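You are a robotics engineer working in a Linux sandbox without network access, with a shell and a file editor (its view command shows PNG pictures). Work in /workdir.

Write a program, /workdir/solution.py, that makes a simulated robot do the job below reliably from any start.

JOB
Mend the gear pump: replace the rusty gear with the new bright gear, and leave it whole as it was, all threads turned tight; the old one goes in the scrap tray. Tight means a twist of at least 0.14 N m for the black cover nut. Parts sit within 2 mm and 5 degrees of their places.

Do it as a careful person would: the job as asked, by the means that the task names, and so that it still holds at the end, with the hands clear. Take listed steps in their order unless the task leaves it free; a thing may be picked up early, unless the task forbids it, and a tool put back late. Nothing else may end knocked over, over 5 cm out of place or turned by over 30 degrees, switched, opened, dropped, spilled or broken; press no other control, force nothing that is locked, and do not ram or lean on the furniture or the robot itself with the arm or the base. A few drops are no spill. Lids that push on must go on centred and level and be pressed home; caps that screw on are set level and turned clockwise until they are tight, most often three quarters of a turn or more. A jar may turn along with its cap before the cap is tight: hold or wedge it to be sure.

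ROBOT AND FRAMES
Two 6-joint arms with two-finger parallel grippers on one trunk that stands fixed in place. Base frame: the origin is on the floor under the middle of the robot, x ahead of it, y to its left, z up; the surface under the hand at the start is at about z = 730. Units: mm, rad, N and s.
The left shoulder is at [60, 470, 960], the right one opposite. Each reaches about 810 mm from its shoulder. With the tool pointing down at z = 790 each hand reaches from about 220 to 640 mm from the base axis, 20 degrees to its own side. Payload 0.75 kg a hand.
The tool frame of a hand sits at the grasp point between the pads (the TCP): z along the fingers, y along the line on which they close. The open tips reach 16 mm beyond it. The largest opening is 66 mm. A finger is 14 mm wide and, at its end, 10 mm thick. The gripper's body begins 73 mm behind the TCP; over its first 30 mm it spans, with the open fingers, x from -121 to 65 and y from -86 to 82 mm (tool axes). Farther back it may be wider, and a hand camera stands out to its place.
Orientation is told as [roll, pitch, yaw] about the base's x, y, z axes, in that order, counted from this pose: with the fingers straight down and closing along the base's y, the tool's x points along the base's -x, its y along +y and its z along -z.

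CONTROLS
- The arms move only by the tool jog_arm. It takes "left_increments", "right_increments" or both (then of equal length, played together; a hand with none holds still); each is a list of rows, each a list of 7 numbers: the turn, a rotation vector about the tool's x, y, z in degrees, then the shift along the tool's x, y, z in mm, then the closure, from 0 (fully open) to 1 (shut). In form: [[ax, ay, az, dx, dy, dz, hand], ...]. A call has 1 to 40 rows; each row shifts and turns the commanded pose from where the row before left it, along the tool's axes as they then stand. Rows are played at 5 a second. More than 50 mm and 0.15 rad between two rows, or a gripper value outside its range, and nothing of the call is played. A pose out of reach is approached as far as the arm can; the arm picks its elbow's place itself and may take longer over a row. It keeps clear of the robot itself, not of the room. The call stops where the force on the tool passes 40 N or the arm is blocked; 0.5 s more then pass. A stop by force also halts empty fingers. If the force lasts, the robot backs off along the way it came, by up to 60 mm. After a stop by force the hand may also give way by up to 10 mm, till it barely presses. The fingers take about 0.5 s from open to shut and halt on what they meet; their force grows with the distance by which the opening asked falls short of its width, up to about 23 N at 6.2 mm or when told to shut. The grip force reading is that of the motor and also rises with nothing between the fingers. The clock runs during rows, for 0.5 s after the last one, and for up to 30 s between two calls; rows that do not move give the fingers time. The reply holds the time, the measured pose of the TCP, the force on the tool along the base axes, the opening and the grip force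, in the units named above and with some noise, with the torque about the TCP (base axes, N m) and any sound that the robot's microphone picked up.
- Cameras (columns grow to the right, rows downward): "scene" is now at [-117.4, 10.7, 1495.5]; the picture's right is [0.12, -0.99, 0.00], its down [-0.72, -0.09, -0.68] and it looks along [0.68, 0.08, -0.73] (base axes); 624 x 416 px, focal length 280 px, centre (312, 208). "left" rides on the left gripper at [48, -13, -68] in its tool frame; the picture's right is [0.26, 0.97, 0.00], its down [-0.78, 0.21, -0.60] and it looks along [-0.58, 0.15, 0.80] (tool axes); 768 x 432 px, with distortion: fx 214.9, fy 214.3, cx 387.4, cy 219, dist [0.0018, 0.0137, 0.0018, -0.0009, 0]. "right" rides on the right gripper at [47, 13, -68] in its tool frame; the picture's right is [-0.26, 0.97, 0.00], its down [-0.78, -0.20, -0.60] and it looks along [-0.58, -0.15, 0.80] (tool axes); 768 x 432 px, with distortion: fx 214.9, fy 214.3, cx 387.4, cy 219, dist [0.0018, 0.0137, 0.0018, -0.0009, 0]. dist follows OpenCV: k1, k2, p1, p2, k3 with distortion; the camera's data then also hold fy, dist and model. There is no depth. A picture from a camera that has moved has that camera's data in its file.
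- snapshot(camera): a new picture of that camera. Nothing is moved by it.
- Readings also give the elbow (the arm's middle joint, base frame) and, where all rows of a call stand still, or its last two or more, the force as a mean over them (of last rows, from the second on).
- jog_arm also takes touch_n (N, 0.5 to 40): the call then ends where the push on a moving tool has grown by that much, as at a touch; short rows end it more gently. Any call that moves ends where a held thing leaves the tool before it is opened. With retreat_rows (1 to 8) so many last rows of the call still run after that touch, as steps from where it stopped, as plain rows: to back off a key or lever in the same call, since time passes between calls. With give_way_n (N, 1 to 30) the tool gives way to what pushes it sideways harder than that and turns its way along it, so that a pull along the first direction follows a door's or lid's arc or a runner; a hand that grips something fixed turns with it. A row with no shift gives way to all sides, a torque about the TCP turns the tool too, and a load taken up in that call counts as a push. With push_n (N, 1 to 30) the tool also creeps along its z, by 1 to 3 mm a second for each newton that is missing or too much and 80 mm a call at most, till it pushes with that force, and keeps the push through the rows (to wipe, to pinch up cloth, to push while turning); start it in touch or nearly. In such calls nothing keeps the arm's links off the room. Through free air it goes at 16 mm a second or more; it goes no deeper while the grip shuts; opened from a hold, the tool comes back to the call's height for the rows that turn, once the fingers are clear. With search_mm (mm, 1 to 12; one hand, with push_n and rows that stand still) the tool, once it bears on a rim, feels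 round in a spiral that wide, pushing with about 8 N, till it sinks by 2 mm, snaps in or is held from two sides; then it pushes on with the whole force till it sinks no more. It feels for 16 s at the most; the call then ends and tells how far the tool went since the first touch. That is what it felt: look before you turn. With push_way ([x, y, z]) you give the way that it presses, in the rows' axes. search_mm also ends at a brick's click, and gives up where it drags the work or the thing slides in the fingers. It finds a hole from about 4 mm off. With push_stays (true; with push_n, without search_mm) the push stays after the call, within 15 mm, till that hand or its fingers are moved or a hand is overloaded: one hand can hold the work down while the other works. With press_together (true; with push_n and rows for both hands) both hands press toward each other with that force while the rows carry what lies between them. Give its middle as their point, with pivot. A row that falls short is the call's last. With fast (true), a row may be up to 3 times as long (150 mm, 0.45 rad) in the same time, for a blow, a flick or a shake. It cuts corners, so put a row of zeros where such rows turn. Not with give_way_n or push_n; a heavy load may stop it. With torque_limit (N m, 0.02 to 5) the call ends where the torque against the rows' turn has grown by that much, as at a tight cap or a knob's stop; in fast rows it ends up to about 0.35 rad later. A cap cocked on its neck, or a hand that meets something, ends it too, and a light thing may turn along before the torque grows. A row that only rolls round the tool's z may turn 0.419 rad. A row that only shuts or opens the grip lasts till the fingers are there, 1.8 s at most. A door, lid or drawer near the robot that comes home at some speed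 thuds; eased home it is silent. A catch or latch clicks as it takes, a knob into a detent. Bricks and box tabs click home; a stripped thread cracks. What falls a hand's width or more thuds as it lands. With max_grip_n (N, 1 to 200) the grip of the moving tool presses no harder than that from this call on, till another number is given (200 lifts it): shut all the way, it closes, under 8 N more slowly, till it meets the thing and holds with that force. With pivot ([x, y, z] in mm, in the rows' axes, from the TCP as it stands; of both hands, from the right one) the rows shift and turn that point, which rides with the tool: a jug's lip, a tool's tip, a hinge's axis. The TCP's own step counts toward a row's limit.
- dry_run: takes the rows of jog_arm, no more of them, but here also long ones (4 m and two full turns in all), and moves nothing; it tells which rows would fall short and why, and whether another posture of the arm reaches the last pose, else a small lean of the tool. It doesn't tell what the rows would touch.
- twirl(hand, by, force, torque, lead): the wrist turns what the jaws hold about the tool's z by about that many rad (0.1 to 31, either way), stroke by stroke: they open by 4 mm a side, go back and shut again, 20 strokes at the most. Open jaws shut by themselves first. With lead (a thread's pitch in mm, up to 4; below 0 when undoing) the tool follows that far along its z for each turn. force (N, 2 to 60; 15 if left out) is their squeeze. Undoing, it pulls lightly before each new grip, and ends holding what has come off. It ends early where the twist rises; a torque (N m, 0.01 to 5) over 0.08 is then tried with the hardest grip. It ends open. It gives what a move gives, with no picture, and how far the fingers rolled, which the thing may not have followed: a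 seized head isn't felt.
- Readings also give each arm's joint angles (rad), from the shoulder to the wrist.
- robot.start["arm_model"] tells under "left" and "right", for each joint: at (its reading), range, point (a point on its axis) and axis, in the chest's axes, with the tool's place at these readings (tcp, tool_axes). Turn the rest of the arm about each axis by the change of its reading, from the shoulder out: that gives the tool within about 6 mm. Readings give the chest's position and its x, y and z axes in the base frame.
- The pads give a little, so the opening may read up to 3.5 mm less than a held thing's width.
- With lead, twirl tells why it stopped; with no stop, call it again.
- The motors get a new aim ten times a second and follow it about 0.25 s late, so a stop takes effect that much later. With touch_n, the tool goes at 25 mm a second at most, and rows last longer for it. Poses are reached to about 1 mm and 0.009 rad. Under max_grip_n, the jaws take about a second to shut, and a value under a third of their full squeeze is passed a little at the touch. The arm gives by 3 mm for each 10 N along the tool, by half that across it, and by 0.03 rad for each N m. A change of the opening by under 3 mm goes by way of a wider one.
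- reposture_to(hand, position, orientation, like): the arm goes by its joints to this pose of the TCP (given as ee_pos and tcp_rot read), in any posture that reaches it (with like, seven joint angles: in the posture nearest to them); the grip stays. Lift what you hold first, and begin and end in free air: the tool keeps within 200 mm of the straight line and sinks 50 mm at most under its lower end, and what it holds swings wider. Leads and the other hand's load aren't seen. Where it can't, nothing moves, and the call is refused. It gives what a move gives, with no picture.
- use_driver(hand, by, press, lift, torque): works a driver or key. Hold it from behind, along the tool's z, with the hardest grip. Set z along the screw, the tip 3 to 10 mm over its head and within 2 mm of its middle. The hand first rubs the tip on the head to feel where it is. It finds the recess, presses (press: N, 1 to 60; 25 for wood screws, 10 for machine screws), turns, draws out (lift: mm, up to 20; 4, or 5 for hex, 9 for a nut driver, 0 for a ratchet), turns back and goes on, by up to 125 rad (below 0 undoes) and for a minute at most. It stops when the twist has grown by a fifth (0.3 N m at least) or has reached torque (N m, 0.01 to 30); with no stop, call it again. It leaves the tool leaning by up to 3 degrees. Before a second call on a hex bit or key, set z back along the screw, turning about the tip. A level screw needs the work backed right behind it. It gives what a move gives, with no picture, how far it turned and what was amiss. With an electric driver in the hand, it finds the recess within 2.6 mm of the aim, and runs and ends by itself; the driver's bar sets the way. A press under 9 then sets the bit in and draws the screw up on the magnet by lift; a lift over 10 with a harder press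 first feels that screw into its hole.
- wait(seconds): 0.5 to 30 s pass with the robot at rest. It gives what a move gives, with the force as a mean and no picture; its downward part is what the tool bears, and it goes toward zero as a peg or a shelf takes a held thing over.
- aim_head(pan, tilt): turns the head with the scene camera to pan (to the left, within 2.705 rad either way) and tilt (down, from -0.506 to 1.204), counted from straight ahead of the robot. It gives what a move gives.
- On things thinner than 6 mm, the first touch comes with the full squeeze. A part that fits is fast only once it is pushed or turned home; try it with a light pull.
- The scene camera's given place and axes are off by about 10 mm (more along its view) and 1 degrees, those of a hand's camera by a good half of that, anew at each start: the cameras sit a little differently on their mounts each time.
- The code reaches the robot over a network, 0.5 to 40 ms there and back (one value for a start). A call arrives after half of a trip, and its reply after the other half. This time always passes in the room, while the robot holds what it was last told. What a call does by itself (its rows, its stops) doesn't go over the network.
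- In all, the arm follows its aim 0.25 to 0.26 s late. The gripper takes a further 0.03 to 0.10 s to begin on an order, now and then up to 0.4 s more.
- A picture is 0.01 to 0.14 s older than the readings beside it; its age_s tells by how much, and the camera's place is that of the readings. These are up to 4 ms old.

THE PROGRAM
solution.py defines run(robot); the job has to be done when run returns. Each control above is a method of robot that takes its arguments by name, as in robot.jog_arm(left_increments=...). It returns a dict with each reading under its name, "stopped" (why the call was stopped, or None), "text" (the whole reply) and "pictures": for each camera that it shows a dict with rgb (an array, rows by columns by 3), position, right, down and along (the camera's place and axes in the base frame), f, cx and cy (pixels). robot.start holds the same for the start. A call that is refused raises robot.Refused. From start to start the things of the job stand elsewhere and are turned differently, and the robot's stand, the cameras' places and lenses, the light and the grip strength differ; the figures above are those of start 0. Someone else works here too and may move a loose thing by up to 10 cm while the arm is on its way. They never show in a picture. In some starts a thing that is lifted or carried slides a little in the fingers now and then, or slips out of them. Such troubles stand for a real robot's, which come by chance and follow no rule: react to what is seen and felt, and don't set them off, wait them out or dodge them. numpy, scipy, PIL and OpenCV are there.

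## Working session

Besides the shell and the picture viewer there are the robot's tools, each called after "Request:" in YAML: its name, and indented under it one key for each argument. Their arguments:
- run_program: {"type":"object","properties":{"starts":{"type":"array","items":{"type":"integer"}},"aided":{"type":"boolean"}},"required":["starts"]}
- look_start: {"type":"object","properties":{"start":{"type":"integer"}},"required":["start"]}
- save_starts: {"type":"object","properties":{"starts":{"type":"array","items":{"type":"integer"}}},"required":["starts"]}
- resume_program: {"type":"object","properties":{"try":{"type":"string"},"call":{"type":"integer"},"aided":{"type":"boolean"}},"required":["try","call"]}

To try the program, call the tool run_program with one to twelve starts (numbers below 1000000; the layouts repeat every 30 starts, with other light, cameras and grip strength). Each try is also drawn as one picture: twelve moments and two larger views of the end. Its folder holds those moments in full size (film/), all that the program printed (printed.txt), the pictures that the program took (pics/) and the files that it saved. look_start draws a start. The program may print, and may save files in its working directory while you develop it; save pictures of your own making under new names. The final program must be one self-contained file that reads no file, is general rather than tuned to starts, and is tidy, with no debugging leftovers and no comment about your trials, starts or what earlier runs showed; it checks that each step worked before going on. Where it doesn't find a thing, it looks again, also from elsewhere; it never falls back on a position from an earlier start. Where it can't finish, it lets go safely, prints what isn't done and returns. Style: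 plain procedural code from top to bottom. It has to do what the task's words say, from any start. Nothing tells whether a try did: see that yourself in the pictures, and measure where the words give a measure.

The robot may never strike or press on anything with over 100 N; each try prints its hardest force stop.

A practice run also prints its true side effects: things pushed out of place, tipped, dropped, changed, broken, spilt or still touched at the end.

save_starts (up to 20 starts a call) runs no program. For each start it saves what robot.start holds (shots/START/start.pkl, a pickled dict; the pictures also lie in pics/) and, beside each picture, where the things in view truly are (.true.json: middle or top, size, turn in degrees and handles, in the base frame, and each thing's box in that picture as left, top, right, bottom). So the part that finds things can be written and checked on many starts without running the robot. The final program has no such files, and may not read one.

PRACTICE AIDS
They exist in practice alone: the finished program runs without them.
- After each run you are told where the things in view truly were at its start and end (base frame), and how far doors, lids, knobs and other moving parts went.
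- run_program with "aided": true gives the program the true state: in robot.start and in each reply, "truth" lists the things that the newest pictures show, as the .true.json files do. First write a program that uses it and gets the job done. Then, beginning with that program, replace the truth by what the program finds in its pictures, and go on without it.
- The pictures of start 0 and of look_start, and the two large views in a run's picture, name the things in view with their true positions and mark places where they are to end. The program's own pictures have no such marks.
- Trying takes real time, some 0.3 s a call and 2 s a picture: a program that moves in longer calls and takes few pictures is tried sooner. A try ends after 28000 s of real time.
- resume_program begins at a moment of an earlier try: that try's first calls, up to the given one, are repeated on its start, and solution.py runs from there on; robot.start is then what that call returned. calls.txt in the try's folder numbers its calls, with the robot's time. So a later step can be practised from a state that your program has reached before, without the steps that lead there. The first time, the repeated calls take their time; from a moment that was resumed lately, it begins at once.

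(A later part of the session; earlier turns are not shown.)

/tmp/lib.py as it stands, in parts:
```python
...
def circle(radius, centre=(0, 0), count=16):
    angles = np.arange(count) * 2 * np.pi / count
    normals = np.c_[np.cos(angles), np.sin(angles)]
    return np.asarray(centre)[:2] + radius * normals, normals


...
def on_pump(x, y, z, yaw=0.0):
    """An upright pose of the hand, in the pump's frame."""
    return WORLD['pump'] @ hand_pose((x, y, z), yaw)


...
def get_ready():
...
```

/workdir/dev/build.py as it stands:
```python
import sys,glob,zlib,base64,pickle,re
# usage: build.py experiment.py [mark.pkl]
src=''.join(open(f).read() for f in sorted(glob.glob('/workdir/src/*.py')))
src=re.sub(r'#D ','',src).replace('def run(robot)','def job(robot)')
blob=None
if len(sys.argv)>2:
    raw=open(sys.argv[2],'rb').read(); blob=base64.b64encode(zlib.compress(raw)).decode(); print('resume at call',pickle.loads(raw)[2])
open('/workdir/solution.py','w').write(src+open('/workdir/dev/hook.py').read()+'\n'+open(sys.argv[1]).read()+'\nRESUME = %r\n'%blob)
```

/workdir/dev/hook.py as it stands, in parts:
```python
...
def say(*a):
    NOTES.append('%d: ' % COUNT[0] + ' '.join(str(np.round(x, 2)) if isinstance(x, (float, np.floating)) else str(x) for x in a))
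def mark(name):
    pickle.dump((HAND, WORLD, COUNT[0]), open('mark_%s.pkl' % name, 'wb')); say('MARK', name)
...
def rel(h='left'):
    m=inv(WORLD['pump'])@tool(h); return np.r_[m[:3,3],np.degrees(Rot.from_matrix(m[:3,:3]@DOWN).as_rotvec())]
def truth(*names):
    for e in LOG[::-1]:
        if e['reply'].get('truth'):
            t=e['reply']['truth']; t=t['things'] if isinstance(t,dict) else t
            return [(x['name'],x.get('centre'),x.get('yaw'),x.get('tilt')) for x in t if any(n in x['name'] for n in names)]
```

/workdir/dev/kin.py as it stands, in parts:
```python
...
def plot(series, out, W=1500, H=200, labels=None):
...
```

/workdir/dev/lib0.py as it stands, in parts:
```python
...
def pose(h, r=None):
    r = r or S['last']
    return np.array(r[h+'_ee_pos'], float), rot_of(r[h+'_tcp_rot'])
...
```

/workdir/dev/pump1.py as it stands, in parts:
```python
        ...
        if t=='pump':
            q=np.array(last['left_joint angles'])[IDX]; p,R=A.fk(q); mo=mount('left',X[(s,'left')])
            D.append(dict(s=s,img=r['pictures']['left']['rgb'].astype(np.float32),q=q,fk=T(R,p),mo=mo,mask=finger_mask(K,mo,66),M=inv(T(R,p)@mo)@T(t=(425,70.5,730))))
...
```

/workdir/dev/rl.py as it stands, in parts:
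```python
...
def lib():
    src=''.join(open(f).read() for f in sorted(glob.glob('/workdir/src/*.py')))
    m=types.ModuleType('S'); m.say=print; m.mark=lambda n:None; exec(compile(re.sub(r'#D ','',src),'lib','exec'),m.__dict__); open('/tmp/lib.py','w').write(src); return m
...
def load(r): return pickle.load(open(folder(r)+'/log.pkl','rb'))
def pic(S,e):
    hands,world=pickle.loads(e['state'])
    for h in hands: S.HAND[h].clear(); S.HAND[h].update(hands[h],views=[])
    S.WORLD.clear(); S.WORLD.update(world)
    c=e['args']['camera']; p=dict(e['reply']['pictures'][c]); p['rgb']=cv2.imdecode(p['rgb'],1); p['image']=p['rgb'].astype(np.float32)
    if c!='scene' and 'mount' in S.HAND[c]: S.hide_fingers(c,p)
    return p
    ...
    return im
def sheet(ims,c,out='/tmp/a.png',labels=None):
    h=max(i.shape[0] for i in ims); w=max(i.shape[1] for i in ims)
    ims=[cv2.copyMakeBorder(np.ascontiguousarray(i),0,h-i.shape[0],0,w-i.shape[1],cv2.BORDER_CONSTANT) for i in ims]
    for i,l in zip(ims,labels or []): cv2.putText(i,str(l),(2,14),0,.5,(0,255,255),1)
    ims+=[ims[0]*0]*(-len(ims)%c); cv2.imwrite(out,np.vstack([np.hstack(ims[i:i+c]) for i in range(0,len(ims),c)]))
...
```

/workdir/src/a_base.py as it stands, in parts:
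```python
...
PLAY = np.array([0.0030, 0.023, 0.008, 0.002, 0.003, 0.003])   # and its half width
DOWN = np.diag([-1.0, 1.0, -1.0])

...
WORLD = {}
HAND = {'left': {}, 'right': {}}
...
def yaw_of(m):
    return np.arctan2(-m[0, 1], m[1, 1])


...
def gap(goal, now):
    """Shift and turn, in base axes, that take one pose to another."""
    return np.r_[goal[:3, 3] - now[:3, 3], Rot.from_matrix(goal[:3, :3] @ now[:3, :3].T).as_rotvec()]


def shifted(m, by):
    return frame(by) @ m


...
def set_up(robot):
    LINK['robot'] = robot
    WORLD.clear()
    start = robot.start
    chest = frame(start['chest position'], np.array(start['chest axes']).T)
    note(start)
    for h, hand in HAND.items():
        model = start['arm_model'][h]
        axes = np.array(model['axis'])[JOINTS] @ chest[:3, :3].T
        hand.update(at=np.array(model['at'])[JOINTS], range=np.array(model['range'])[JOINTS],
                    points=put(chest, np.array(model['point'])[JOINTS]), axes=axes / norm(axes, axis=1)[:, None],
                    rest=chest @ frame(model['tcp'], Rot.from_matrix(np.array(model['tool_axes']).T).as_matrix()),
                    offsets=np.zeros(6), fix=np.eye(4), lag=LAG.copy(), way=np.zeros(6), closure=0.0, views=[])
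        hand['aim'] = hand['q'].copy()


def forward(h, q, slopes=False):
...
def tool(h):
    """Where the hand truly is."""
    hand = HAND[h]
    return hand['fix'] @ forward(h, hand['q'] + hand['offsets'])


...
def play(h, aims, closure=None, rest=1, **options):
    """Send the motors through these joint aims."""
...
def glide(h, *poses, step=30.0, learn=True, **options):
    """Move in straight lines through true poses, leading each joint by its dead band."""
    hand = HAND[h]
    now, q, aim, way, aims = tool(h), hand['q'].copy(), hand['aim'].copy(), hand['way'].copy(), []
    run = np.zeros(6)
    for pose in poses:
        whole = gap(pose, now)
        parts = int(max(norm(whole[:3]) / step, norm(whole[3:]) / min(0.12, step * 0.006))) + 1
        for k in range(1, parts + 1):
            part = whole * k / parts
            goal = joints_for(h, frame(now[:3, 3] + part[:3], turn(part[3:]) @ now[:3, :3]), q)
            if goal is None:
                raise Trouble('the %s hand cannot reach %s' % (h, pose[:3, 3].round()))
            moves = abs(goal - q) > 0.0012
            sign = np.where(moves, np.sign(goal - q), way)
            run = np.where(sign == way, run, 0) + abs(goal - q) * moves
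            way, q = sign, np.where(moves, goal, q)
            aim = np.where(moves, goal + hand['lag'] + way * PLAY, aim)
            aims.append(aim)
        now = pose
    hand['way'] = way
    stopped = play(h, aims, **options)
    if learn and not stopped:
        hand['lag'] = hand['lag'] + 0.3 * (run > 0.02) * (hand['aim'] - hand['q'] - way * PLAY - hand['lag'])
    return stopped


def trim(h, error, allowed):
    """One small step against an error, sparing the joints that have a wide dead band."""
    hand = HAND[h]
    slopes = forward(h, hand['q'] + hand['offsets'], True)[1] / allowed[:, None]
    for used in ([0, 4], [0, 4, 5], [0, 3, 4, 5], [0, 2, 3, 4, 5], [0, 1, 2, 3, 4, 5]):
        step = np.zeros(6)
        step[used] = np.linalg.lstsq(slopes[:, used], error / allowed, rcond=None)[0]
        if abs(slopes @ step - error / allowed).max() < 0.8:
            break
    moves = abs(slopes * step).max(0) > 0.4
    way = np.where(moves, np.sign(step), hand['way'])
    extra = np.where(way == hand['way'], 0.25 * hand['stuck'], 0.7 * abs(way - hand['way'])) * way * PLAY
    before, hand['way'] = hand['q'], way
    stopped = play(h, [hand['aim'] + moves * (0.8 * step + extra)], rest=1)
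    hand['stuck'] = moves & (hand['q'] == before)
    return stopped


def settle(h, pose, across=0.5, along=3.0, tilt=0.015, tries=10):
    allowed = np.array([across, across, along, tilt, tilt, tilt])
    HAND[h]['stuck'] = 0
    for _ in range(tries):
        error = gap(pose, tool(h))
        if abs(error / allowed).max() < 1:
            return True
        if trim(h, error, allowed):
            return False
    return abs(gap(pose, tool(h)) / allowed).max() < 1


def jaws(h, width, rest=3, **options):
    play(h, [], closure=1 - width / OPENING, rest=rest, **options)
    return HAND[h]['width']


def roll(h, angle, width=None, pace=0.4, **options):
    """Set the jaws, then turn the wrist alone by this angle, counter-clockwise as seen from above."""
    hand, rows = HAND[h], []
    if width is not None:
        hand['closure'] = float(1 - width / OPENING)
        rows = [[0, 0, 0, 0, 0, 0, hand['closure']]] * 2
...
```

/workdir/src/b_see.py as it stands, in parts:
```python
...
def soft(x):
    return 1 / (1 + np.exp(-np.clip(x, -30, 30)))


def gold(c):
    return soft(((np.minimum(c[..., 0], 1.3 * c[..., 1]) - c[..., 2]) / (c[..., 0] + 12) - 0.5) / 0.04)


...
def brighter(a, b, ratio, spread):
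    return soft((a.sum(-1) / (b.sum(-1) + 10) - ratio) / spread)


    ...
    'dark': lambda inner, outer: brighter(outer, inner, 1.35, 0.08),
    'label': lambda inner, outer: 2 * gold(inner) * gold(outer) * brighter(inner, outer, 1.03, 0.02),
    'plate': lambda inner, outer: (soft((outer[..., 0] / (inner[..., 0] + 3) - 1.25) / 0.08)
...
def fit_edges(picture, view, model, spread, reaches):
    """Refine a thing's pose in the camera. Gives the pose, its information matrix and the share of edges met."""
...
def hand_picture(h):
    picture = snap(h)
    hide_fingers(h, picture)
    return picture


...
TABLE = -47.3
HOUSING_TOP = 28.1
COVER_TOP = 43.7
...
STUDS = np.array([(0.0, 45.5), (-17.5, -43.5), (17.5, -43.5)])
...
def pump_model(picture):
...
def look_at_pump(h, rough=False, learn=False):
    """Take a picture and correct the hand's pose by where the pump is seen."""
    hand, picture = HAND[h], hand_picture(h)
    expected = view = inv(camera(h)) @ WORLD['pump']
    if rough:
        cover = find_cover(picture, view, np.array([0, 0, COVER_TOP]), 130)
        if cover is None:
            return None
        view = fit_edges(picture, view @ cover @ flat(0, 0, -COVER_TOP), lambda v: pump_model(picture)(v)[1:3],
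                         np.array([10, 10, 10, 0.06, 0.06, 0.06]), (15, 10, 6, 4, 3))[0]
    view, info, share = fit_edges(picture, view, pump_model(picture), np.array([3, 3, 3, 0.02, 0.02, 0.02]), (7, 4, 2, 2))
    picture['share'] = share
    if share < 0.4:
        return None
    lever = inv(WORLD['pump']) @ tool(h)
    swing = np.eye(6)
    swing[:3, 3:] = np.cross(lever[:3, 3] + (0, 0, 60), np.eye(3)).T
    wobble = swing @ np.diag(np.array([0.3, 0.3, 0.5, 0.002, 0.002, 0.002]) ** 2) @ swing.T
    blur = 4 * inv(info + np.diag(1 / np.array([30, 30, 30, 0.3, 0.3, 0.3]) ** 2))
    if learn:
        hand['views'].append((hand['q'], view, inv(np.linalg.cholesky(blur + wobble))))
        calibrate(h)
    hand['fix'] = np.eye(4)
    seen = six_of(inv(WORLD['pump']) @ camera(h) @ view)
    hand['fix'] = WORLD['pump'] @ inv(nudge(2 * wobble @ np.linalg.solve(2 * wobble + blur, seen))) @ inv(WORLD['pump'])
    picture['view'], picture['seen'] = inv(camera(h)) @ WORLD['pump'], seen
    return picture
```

View /workdir/runs/012_start0/film.png

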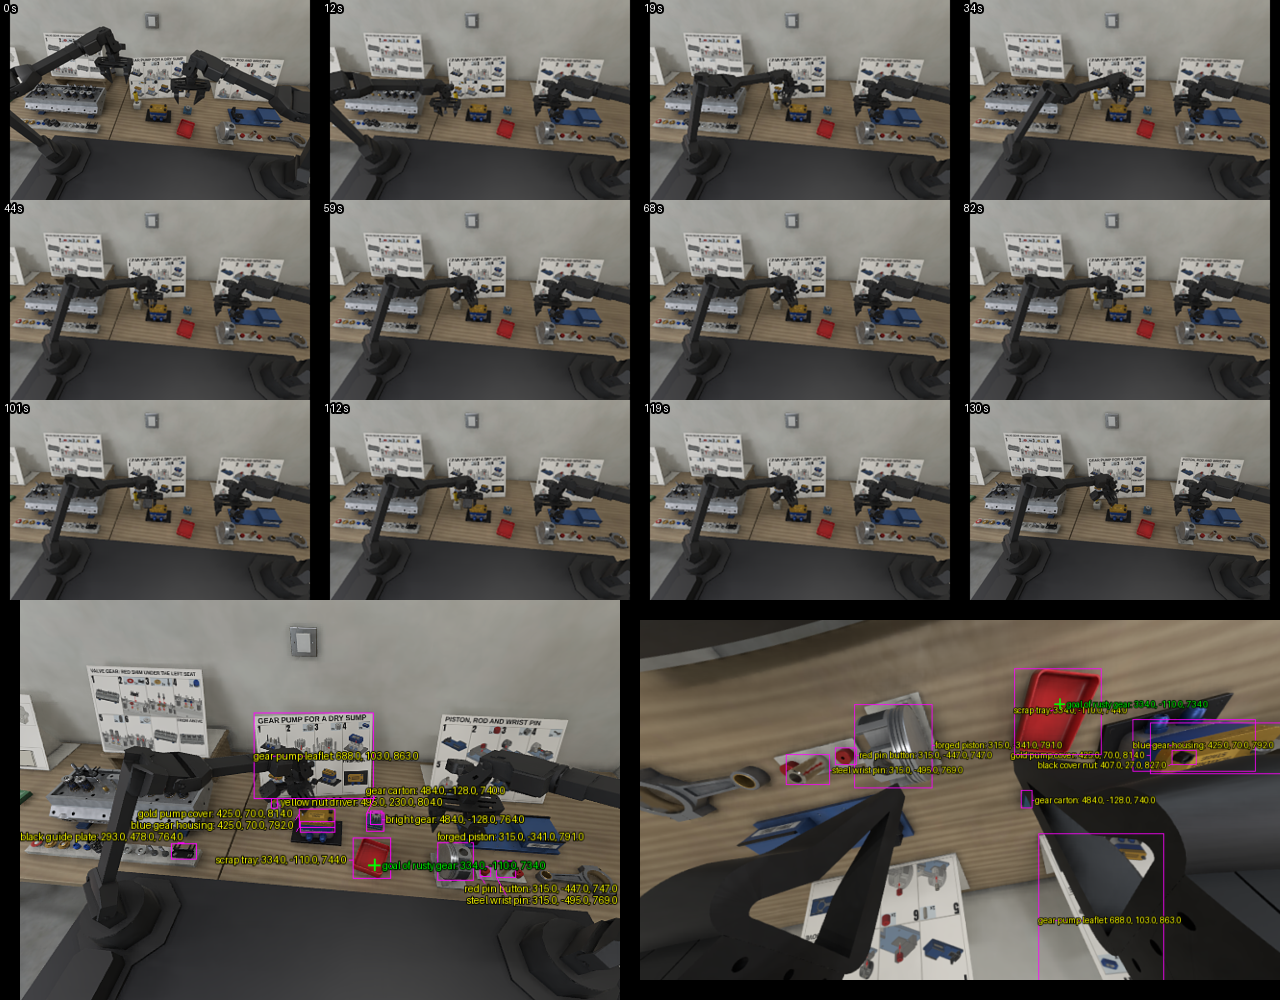

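```bash
cd /workdir && python3 - <<'E'
a=open('src/a_base.py').read()
i=a.index('def trim('); j=a.index('def jaws(')
a=a[:i]+'''def trim(h, error, allowed):
    """One small step against an error. Turning a joint back shakes the whole hand, so it is done only where it pays."""
    hand = HAND[h]
    slopes = forward(h, hand['q'] + hand['offsets'], True)[1] / allowed[:, None]
    best = None
    for used in (np.arange(1, 64)[:, None] >> np.arange(6)) % 2 == 1:
        step = np.zeros(6)
        step[used] = np.linalg.lstsq(slopes[:, used], error / allowed, rcond=None)[0]
        cost = norm(slopes @ step - error / allowed) ** 2 + (used * (0.05 + SHAKE * (step * hand['way'] <= 0))).sum()
        if best is None or cost < best[0]:
            best = cost, used, step
    _, used, step = best
    way = np.where(used, np.sign(step), hand['way'])
    extra = np.where(way == hand['way'], 0.25 * hand['stuck'], 0.7 * abs(way - hand['way'])) * way * PLAY
    before, hand['way'] = hand['q'], way
    stopped = play(h, [hand['aim'] + used * (0.85 * step + extra)], rest=1)
    hand['stuck'] = used & (hand['q'] == before) & (abs(step) > 0.001)
    return stopped


def settle(h, pose, across=0.5, along=3.0, tilt=0.015, tries=10):
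    allowed = np.array([across, across, along, tilt, tilt, tilt])
    for _ in range(tries):
        error = gap(pose, tool(h))
        if abs(error / allowed).max() < 1:
            return True
        if trim(h, error, allowed):
            return False
    return abs(gap(pose, tool(h)) / allowed).max() < 1


def sink(h, pose, step=3.0, press=6.0, across=0.5, tilt=0.01):
    """Go down to a pose step by step, keeping over it. Tells whether something was met on the way."""
    hand, allowed = HAND[h], np.array([across, across, 0.6, tilt, tilt, tilt])
    free, stalls = None, 0
    for _ in range(int((tool(h)[2, 3] - pose[2, 3]) / step) + 14):
        before, error = tool(h)[2, 3], gap(pose, tool(h))
        if error[2] > -0.6:
            return False
        error[2] = max(error[2], -step)
        if trim(h, error, allowed):
            return True
        gone = before - tool(h)[2, 3]
        stalls = stalls + 1 if gone < 0.3 * -error[2] else 0
        if free is None or (hand['force'][2] < free + 2.5 and not stalls):
            free = hand['force'][2] if free is None else (free + hand['force'][2]) / 2
        elif hand['force'][2] > free + press and gone < 0.8 * -error[2] or stalls > 5:
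            return True
    return True


'''+a[j:]
a=a.replace("DOWN = np.diag","SHAKE = np.array([0.4, 4.0, 2.0, 0.4, 0.5, 0.3])                # the cost of turning it back\nDOWN = np.diag")
a=a.replace("way=np.zeros(6), closure=0.0, views=[])","way=np.zeros(6), stuck=0, closure=0.0, views=[])")
a=a.replace("    hand['way'] = way\n    stopped = play(h, aims, **options)","    hand['way'], hand['stuck'] = way, 0\n    stopped = play(h, aims, **options)")
open('src/a_base.py','w').write(a)
b=open('src/b_see.py').read()
b=b.replace("    'label': lambda inner, outer: 2 * gold(inner) * gold(outer) * brighter(inner, outer, 1.03, 0.02),","    'label': lambda inner, outer: 2 * soft((np.minimum(yellowness(inner), yellowness(outer)) - 0.35) / 0.04),")
b=b.replace('''def gold(c):
    return soft(((np.minimum(c[..., 0], 1.3 * c[..., 1]) - c[..., 2]) / (c[..., 0] + 12) - 0.5) / 0.04)''','''def yellowness(c):
    return (np.minimum(c[..., 0], 1.3 * c[..., 1]) - c[..., 2]) / (c[..., 0] + 12)


def gold(c):
    return soft((yellowness(c) - 0.5) / 0.04)''')
b=b.replace('''    view, info, share = fit_edges(picture, view, pump_model(picture), np.array([3, 3, 3, 0.02, 0.02, 0.02]), (7, 4, 2, 2))''','''    if learn:
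        view, info, share = fit_edges(picture, view, pump_model(picture), np.array([3, 3, 3, 0.02, 0.02, 0.02]), (7, 4, 2, 2))
    else:
        view, info, share = fit_edges(picture, view, pump_model(picture), np.array([0.6, 0.6, 0.6, 0.003, 0.003, 0.003]), (3, 2, 2))''')
open('src/b_see.py','w').write(b)
E
cat > dev/e10.py <<'E'
def undo(k):
    h='left'; stud=STUDS[k]; z=COVER_TOP+17.5
    goal=on_pump(*stud,z+18,0); glide(h,goal,step=20,closure=1-24/66)
    yaw=-np.pi/3*np.floor((HAND[h]['q'][5]+2.95)/(np.pi/3))
    roll(h,yaw); say('yaw',yaw,HAND[h]['q'])
    met=sink(h,on_pump(*stud,z,yaw)); say('sunk',met,rel())
    first=min(np.radians(300),2.92-HAND[h]['q'][5]); total=0
    for i in range(10):
        a=first if i==0 else np.radians(300); total+=a
        roll(h,a,0); say('turned',np.degrees(total),HAND[h]['width'],rel(),HAND[h]['force'])
        if total>np.radians(1700):
            z0=rel()[2]; aim=HAND[h]['aim'].copy(); way=HAND[h]['way'].copy()
            glide(h,shifted(tool(h),(0,0,5)),learn=False); say('pull',HAND[h]['width'],rel(),HAND[h]['force'])
            if rel()[2]>z0+2.5: break
            play(h,[aim]); HAND[h]['way']=way
        roll(h,-np.radians(300),22)
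        goal=on_pump(*stud,z+1.25*total/2/np.pi,yaw+total-np.radians(300)*(i+1)); settle(h,goal,across=0.8,along=1.2,tries=4); say('back',rel())
    hand_picture(h)
    glide(h,shifted(tool(h),(0,0,30)))
def park(x,y,z,yaw,width):
    h='left'
    glide(h,on_pump(x,y,max(rel()[2],90),yaw)); glide(h,on_pump(x,y,z+15,yaw)); hand_picture(h)
    met=sink(h,on_pump(x,y,z-8,yaw),across=1,press=4); say('park',met,rel(),HAND[h]['force'])
    jaws(h,width); hand_picture(h); glide(h,shifted(tool(h),(0,0,40)),step=15); hand_picture(h); say(truth('nut','gold','blue'))
    glide(h,on_pump(x,y,110,yaw))
def main(robot):
    set_up(robot)
    get_ready()
    mark('ready')
    h='left'
    for k in range(3):
        undo(k); mark('off%d'%k)
        roll(h,np.pi*0-yaw_of(inv(WORLD['pump'])@tool(h)))
        park(-165+40*k,110,TABLE+17,0,22); mark('nut%d'%k)
    glide(h,on_pump(0,-3,80,-np.pi/2),closure=0); p=look_at_pump(h); say(rel(),p and p['seen']*U)
    met=sink(h,on_pump(0,-3,HOUSING_TOP+18,-np.pi/2)); say(met,rel()); hand_picture(h)
    say(jaws(h,0),rel()); hand_picture(h); mark('cover')
    for i in range(5):
        glide(h,on_pump(0,-3,HOUSING_TOP+18+8*(i+1),-np.pi/2),step=4,learn=False); say('lift',HAND[h]['width'],rel(),HAND[h]['force'],truth('gold','blue')); hand_picture(h)
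    mark('end')
E
python3 dev/build.py dev/e10.py; python3 -c "import solution"
```

```text
(no output)
```

Request:
run_program:
  starts: [0]
  aided: true

```text
start 0: the program ran to its end; ended at 416 s after 237 calls; force stops 0; side effects: none; picture: runs/014_start0/film.png
truly, at the start (base frame, mm): bright gear middle [484.0, -128.0, 764.0], turned -99.0 degrees; blue gear housing middle [425.0, 70.0, 792.0], turned -90.0 degrees; gold pump cover middle [425.0, 70.0, 814.0], turned -90.0 degrees; black cover nut middle [425.0, 116.0, 827.0], turned -90.0 degrees; black cover nut middle [407.0, 27.0, 827.0], turned -90.0 degrees; black cover nut middle [442.0, 27.0, 827.0], turned -90.0 degrees; scrap tray top [334.0, -110.0, 734.0], turned 162.0 degrees; yellow nut driver middle [495.0, 230.0, 804.0], turned -90.0 degrees; scrap tray middle [334.0, -110.0, 744.0], turned 162.0 degrees; forged piston middle [315.0, -341.0, 791.0], turned -90.0 degrees; gear carton middle [484.0, -128.0, 740.0], turned -99.0 degrees; black guide plate middle [293.0, 478.0, 764.0], turned -90.0 degrees
truly, at the end (base frame, mm): bright gear middle [484.0, -128.0, 764.0], turned -99.0 degrees; blue gear housing middle [425.0, 70.0, 792.0], turned -90.0 degrees; gold pump cover middle [425.0, 70.0, 814.0], turned -90.0 degrees; black cover nut middle [260.0, 178.0, 735.0], turned 30.0 degrees; black cover nut middle [408.0, 27.0, 834.0], turned 167.0 degrees; black cover nut middle [443.0, 27.0, 834.0], turned 27.0 degrees; scrap tray top [334.0, -110.0, 734.0], turned 162.0 degrees; forged piston middle [315.0, -341.0, 791.0], turned -90.0 degrees; gear carton middle [484.0, -128.0, 740.0], turned -99.0 degrees; yellow nut driver middle [495.0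, 230.0, 804.0], turned -90.0 degrees; scrap tray middle [334.0, -110.0, 744.0], turned 162.0 degrees; gear pump leaflet middle [688.0, 103.0, 863.0], turned -81.0 degrees; red pin button middle [315.0, -447.0, 747.0], turned 90.0 degrees; steel wrist pin middle [315.0, -495.0, 769.0], turned 90.0 degrees
ceback (most recent call last):
  File "solution.py", line 693, in run
    main(robot)
    ~~~~^^^^^^^
  File "solution.py", line 741, in main
    park(-165+40*k,110,TABLE+17,0,22); mark('nut%d'%k)
    ~~~~^^^^^^^^^^^^^^^^^^^^^^^^^^^^^
  File "solution.py", line 729, in park
    glide(h,on_pump(x,y,max(rel()[2],90),yaw)); glide(h,on_pump(x,y,z+15,yaw)); hand_picture(h)
    ~~~~~^^^^^^^^^^^^^^^^^^^^^^^^^^^^^^^^^^^^^
  File "solution.py", line 192, in glide
    raise Trouble('the %s hand cannot reach %s' % (h, pose[:3, 3].round()))
<run_path>.Trouble: the left hand cannot reach [342. 184. 879.]

calls 237 cpu 8
```

```bash
cd /workdir; tail -n +11 runs/014*/notes.txt | sed 's/black cover nut//g'; tail -2 runs/014*/calls.txt
```

```text
26: MARK ready
28: yaw -3.14 [ 0.78  0.62  1.32 -0.03  1.18 -2.34]
39: sunk False [ -0.34  45.85  61.25   0.03  -0.56 179.56]
40: turned 300.0 12.4 [ -0.21  46.06  61.17   0.06  -0.24 119.09] [-0.6  2.9 11.8]
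43: back [ -0.54  45.02  63.18   0.39  -0.45 179.77]
44: turned 600.0 12.2 [ -0.05  45.91  63.09   0.87  -0.45 120.07] [-6.3  6.5  8.9]
46: back [  0.2   45.01  62.84   0.64  -0.7  179.94]
47: turned 900.0 12.3 [  0.52  45.87  63.4    0.84  -0.57 119.51] [-2.8  3.2  6.7]
48: back [   0.39   45.14   63.4    -0.47    1.   -179.92]
49: turned 1200.0 12.3 [  0.33  45.34  63.96   0.84  -0.57 119.39] [-0.9  3.4  6.8]
54: back [   0.28   46.46   64.9    -1.71    1.15 -179.71]
55: turned 1500.0 12.4 [  1.07  45.31  66.28   1.35   0.03 120.08] [-6.6  5.2  1.6]
60: back [ -0.39  45.81  65.85   2.33  -1.16 179.85]
61: turned 1800.0 12.4 [  0.31  46.34  66.7    2.12   0.32 119.48] [-1.6  1.7  7.9]
62: pull 12.4 [  0.26  45.68  67.25   2.06   0.33 119.93] [  3.1  -1.9 -18.5]
68: back [  0.5   45.05  66.78   2.56  -0.79 179.83]
69: turned 2100.0 12.2 [  0.64  45.75  67.35   2.21   0.36 119.61] [-0.1  1.7  5.1]
70: pull 12.2 [  0.29  45.64  68.37   2.19   0.3  119.64] [  5.4  -4.4 -13.3]
76: back [  0.95  45.27  68.73   2.28  -1.46 179.89]
77: turned 2400.0 12.0 [  0.57  44.99  69.58   2.27   0.01 119.56] [-2.   3.9  1.1]
78: pull 12.0 [  1.66  44.43  77.72   1.83  -0.01 119.51] [ 0.1 -1.5 -3.6]
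80: MARK off0
93: park True [-163.55  109.14  -29.67   -0.34    0.16    0.35] [-3.5  7.2 16.7]
97: [('blue gear housing', [425.0, 70.0, 792.0], -90.0, 0), ('gold pump cover', [425.0, 70.0, 814.0], -90.0, 0), ('', [260.0, 178.0, 735.0], 30.0, 0), ('', [442.0, 27.0, 827.0], -90.0, 0), ('yellow nut driver', [495.0, 230.0, 804.0], -90.0, 0)]
98: MARK nut0
100: yaw -3.14 [ 0.92  0.91  0.84 -0.03  1.4  -2.21]
105: sunk False [ -16.75  -43.49   60.2     0.21   -0.91 -179.99]
106: turned 294.21 12.4 [-17.01 -42.99  61.75  -0.77   0.73 114.09] [ 1.6 -1.7 -5.1]
111: back [-18.19 -43.54  62.28  -0.02   1.75 174.17]
112: turned 594.21 12.4 [-17.65 -42.56  63.1   -0.62   1.16 114.24] [ 0.9 -1.8  0.3]
117: back [-16.62 -42.37  61.27  -1.31   1.56 174.04]
118: turned 894.21 12.3 [-16.86 -42.79  62.13  -1.62   0.33 113.89] [ 3.7 -3.7 -0.8]
123: back [-16.64 -43.51  64.39  -2.15   1.53 174.32]
124: turned 1194.21 12.0 [-17.32 -44.31  65.51  -2.18   0.19 114.27] [ 5.8 -5.1  0. ]
129: back [-17.41 -42.46  65.13  -2.42   1.08 174.52]
130: turned 1494.21 12.1 [-17.5  -42.81  66.25  -2.14  -0.1  114.44] [ 5.7 -6.6  0.3]
135: back [-18.48 -42.63  65.87  -2.4    1.32 174.14]
136: turned 1794.21 12.1 [-18.04 -42.41  66.67  -2.44  -0.14 113.95] [ 1.5 -1.5 -0.4]
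137: pull 12.1 [-18.2  -42.19  66.99  -2.18  -0.23 114.07] [ -5.1   9.9 -16.8]
141: back [-17.02 -42.75  67.68  -0.3    0.01 174.3 ]
142: turned 2094.21 12.4 [-16.71 -43.61  68.97  -0.04  -0.08 114.04] [-5.9  7.5  7.6]
143: pull 12.6 [-16.57 -42.93  71.76   0.67  -0.12 114.3 ] [-11.   11.7 -15.8]
145: MARK off1
156: park True [-124.3   109.17  -31.05    0.1    -0.34   -0.08] [-4.   6.8 13.7]
160: [('blue gear housing', [425.0, 70.0, 792.0], -90.0, 0), ('gold pump cover', [425.0, 70.0, 814.0], -90.0, 0), ('', [260.0, 178.0, 735.0], 30.0, 0), ('', [408.0, 27.0, 834.0], -155.0, 0), ('', [443.0, 27.0, 827.0], -90.0, 0), ('yellow nut driver', [495.0, 230.0, 804.0], -90.0, 0)]
161: MARK nut1
163: yaw -3.14 [ 0.87  1.02  0.63 -0.03  1.5  -2.26]
166: sunk False [ 16.47 -43.67  60.79   0.99  -1.23 179.71]
167: turned 296.91 11.9 [ 17.97 -42.85  61.06   0.9   -0.53 116.49] [-8.8 11.4  0.7]
172: back [ 18.09 -45.25  64.05   0.15  -0.77 176.43]
173: turned 596.91 12.1 [ 18.81 -44.46  65.31   0.75  -0.33 116.33] [ 3.9 -5.4 12.3]
178: back [ 18.13 -44.13  66.33   1.25  -1.32 176.61]
179: turned 896.91 12.5 [ 18.52 -43.24  67.     1.72  -0.42 116.45] [-13.4  14.6   0.5]
184: back [ 18.25 -44.3   65.35   2.18  -1.55 176.55]
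185: turned 1196.91 12.5 [ 17.95 -43.8   64.96   1.93  -0.2  116.34] [-0.8  3.1  5.2]
190: back [ 16.87 -44.5   67.15   2.36  -1.75 176.43]
191: turned 1496.91 12.2 [ 18.5  -42.96  67.26   2.61  -0.34 116.32] [-11.5  12.7   0.2]
196: back [ 18.4  -44.48  71.06  -0.32   1.19 176.48]
197: turned 1796.91 12.3 [ 18.34 -43.65  72.45  -0.78   0.51 116.36] [-3.2  1.2 -2.5]
198: pull 12.3 [ 18.04 -43.91  72.46  -0.74   0.64 116.6 ] [-1.7  1.5 -6.1]
204: back [ 17.52 -44.03  69.62  -1.11   1.54 176.51]
205: turned 2096.91 12.4 [ 17.85 -43.34  71.93  -1.47   0.37 116.04] [ -4.3   6.  -11.1]
206: pull 12.5 [ 17.65 -43.11  71.95  -1.28   0.31 116.5 ] [ -4.5   7.3 -15.1]
212: back [ 17.86 -42.56  70.09  -2.01   0.98 176.83]
213: turned 2396.91 12.5 [ 18.07 -42.95  71.2   -2.23  -0.15 116.87] [ 3.6 -4.5 -0.8]
214: pull 12.5 [ 17.92 -42.78  72.68  -2.1   -0.19 117.05] [ 0.2 -0.5 -2.3]
220: back [ 16.41 -42.97  65.52  -2.49   1.27 176.9 ]
221: turned 2696.91 12.3 [ 17.11 -42.72  67.    -2.35  -0.32 116.89] [ 9.  -9.  -0.2]
222: pull 12.3 [ 16.77 -42.32  67.57  -2.16  -0.38 117.01] [-1.2  1.9 -2.9]
228: back [ 17.12 -43.29  67.21   0.28   0.66 176.78]
229: turned 2996.91 12.3 [ 18.23 -42.63  65.81   0.13   0.44 116.78] [-2.6  3.   3.7]
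230: pull 12.3 [ 17.52 -42.42  66.38   0.3    0.53 116.9 ] [ 11.2 -13.9  -2.3]
234: back [ 17.01 -43.43  72.41   0.43  -0.16 176.63]
236: MARK off2
237: Traceback (most recent call last):
  File "solution.py", line 693, in run
    main(robot)
    ~~~~^^^^^^^
  File "solution.py", line 741, in main
    park(-165+40*k,110,TABLE+17,0,22); mark('nut%d'%k)
    ~~~~^^^^^^^^^^^^^^^^^^^^^^^^^^^^^
  File "solution.py", line 729, in park
    glide(h,on_pump(x,y,max(rel()[2],90),yaw)); glide(h,on_pump(x,y,z+15,yaw)); hand_picture(h)
    ~~~~~^^^^^^^^^^^^^^^^^^^^^^^^^^^^^^^^^^^^^
  File "solution.py", line 192, in glide
    raise Trouble('the %s hand cannot reach %s' % (h, pose[:3, 3].round()))
<run_path>.Trouble: the left hand cannot reach [342. 184. 879.]

236 414.4 s jog_arm
237 415.5 s jog_arm
```

```bash
cd /workdir && cat > /tmp/t.py <<'E'
import sys; sys.path.insert(0,'dev')
from rl import *
S=lib(); h='left'
W,H=500,330; im=np.full((H*4,W*3,3),255,np.uint8)
for k,runs in enumerate((('008_start0','009_start0','010','014'),('009_start1',))):
  D=[]
  for r in runs:
    L=load(r); pq=None
    for e,n in zip(L,L[1:]):
        if 'left_joint angles' not in e['reply']: continue
        if e['name']=='twirl': break
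        q=np.array(e['reply']['left_joint angles'])[S.JOINTS]
        if pq is not None and e['reply']['left_grasp_force']<2: D.append(np.r_[q,q-pq,n['aim'][h]-q,np.hypot(*(e['tool'][h][:2,3]-[60,470])),e['n']])
        pq=q
  D=np.array(D)
  for j in range(6):
    ox,oy=(j%3)*W,(j//3+2*k)*H; sc=(.02,.06,.06,.02,.04,.02)[j]
    cv2.line(im,(ox,oy+H//2),(ox+W,oy+H//2),(0,0,0)); cv2.rectangle(im,(ox,oy),(ox+W,oy+H),(0,0,0)); cv2.putText(im,'J%d +-%g'%(j+1,sc),(ox+5,oy+15),0,.5,(0,0,0))
    for d in D:
        if abs(d[6+j])>.003: cv2.circle(im,(int(ox+(d[18]-300)/320*W),int(oy+H/2-d[12+j]/sc*H/2)),2,(0,0,255) if d[6+j]>0 else (255,0,0),-1)
    for s in (1,-1):
        m=s*D[:,6+j]>.003; print(j+1,s,m.sum(),(D[m,12+j].mean()*1000).round(1),(D[m,12+j].std()*1000).round(1),end=' | ')
    print()
cv2.imwrite('/tmp/a.png',im)
E
python3 /tmp/t.py
```

```text
1 1 46 0.8 2.4 | 1 -1 45 -4.4 2.1 | 
2 1 67 4.4 7.5 | 2 -1 33 -37.2 13.4 | 
3 1 88 21.7 17.5 | 3 -1 96 10.1 14.3 | 
4 1 43 2.2 2.8 | 4 -1 43 1.8 2.4 | 
5 1 106 -14.6 11.2 | 5 -1 111 -16.2 11.4 | 
6 1 62 1.1 4.0 | 6 -1 90 -2.7 4.1 | 
1 1 10 1.6 1.5 | 1 -1 8 -2.0 0.9 | 
2 1 12 5.0 5.9 | 2 -1 4 -32.6 4.6 | 
3 1 13 8.1 5.7 | 3 -1 15 1.2 10.1 | 
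4 1 10 0.6 2.7 | 4 -1 7 1.2 1.8 | 
5 1 11 -1.2 7.5 | 5 -1 13 -5.9 5.1 | 
6 1 10 1.7 3.4 | 6 -1 8 -3.0 4.2 | 
```

View /tmp/a.png

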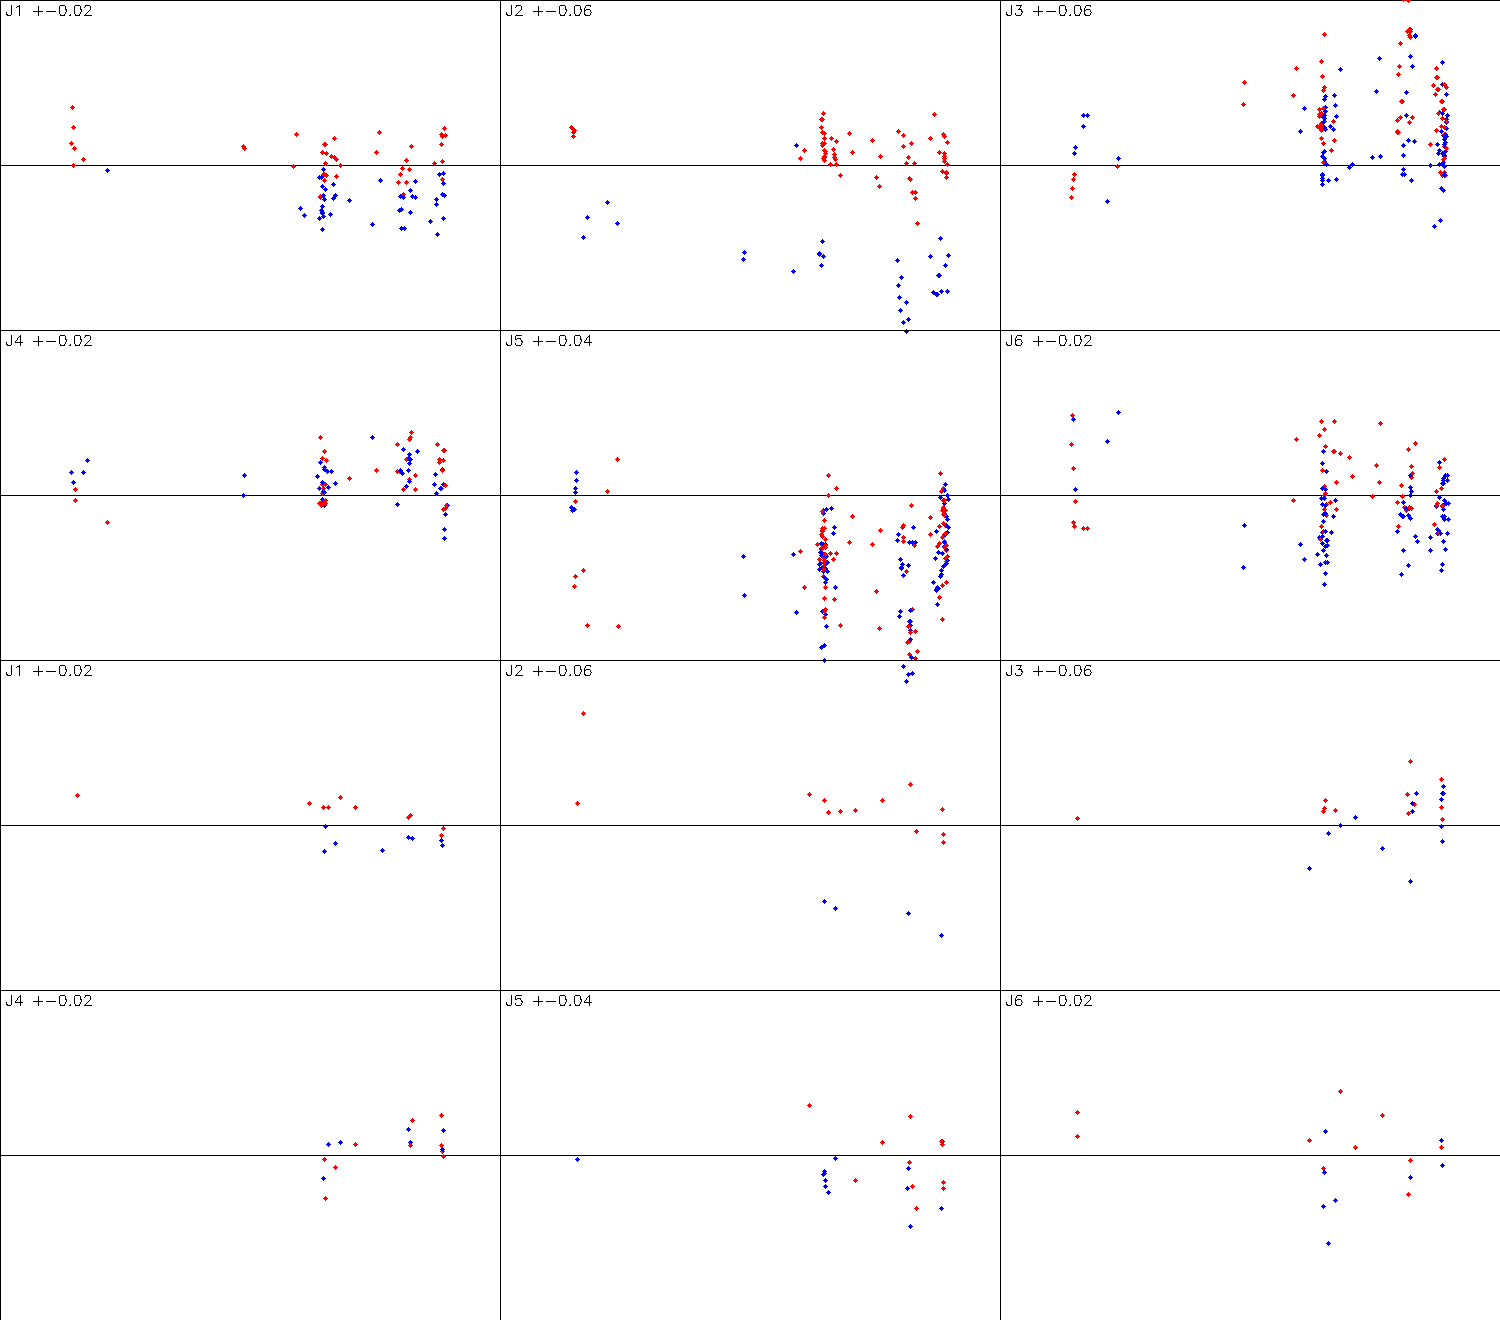

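```bash
cd /workdir && cat > /tmp/t.py <<'E'
import sys; sys.path.insert(0,'dev')
from rl import *
from kin import plot
S=lib(); h='left'; L=load('014'); pic(S,L[25]); D=[]
for e,n in zip(L,L[1:]):
    if 'left_joint angles' not in e['reply']: continue
    q=np.array(e['reply']['left_joint angles'])[S.JOINTS]; a=n['aim'][h]
    g=S.gap(S.forward(h,a),S.forward(h,q)); u=S.forward(h,q)[:3,3]-[60,470,0]; u[2]=0; u/=np.linalg.norm(u); t=np.cross([0,0,1],u)
    D.append(np.r_[a-q,g[:3]@u,g[:3]@t,g[2],g[3:]@t,(a-q)[1]+(a-q)[2]+(a-q)[4],e['reply']['left_grasp_force']>2,np.array(e['reply']['left_ft_force'])@u,e['reply']['left_ft_force'][2],q[5]])
D=np.array(D)
plot([[D[:,1]],[D[:,2],D[:,4]],[D[:,6],D[:,7]],[D[:,8]],[D[:,9]],[D[:,12],D[:,13]],[D[:,11],D[:,14]/3]],'/tmp/a.png',H=170,labels=['J2','J3,J5','rad,tan','z','tilt','Fr,Fz','grip,J6'])
E
python3 /tmp/t.py
```

```text
(no output)
```

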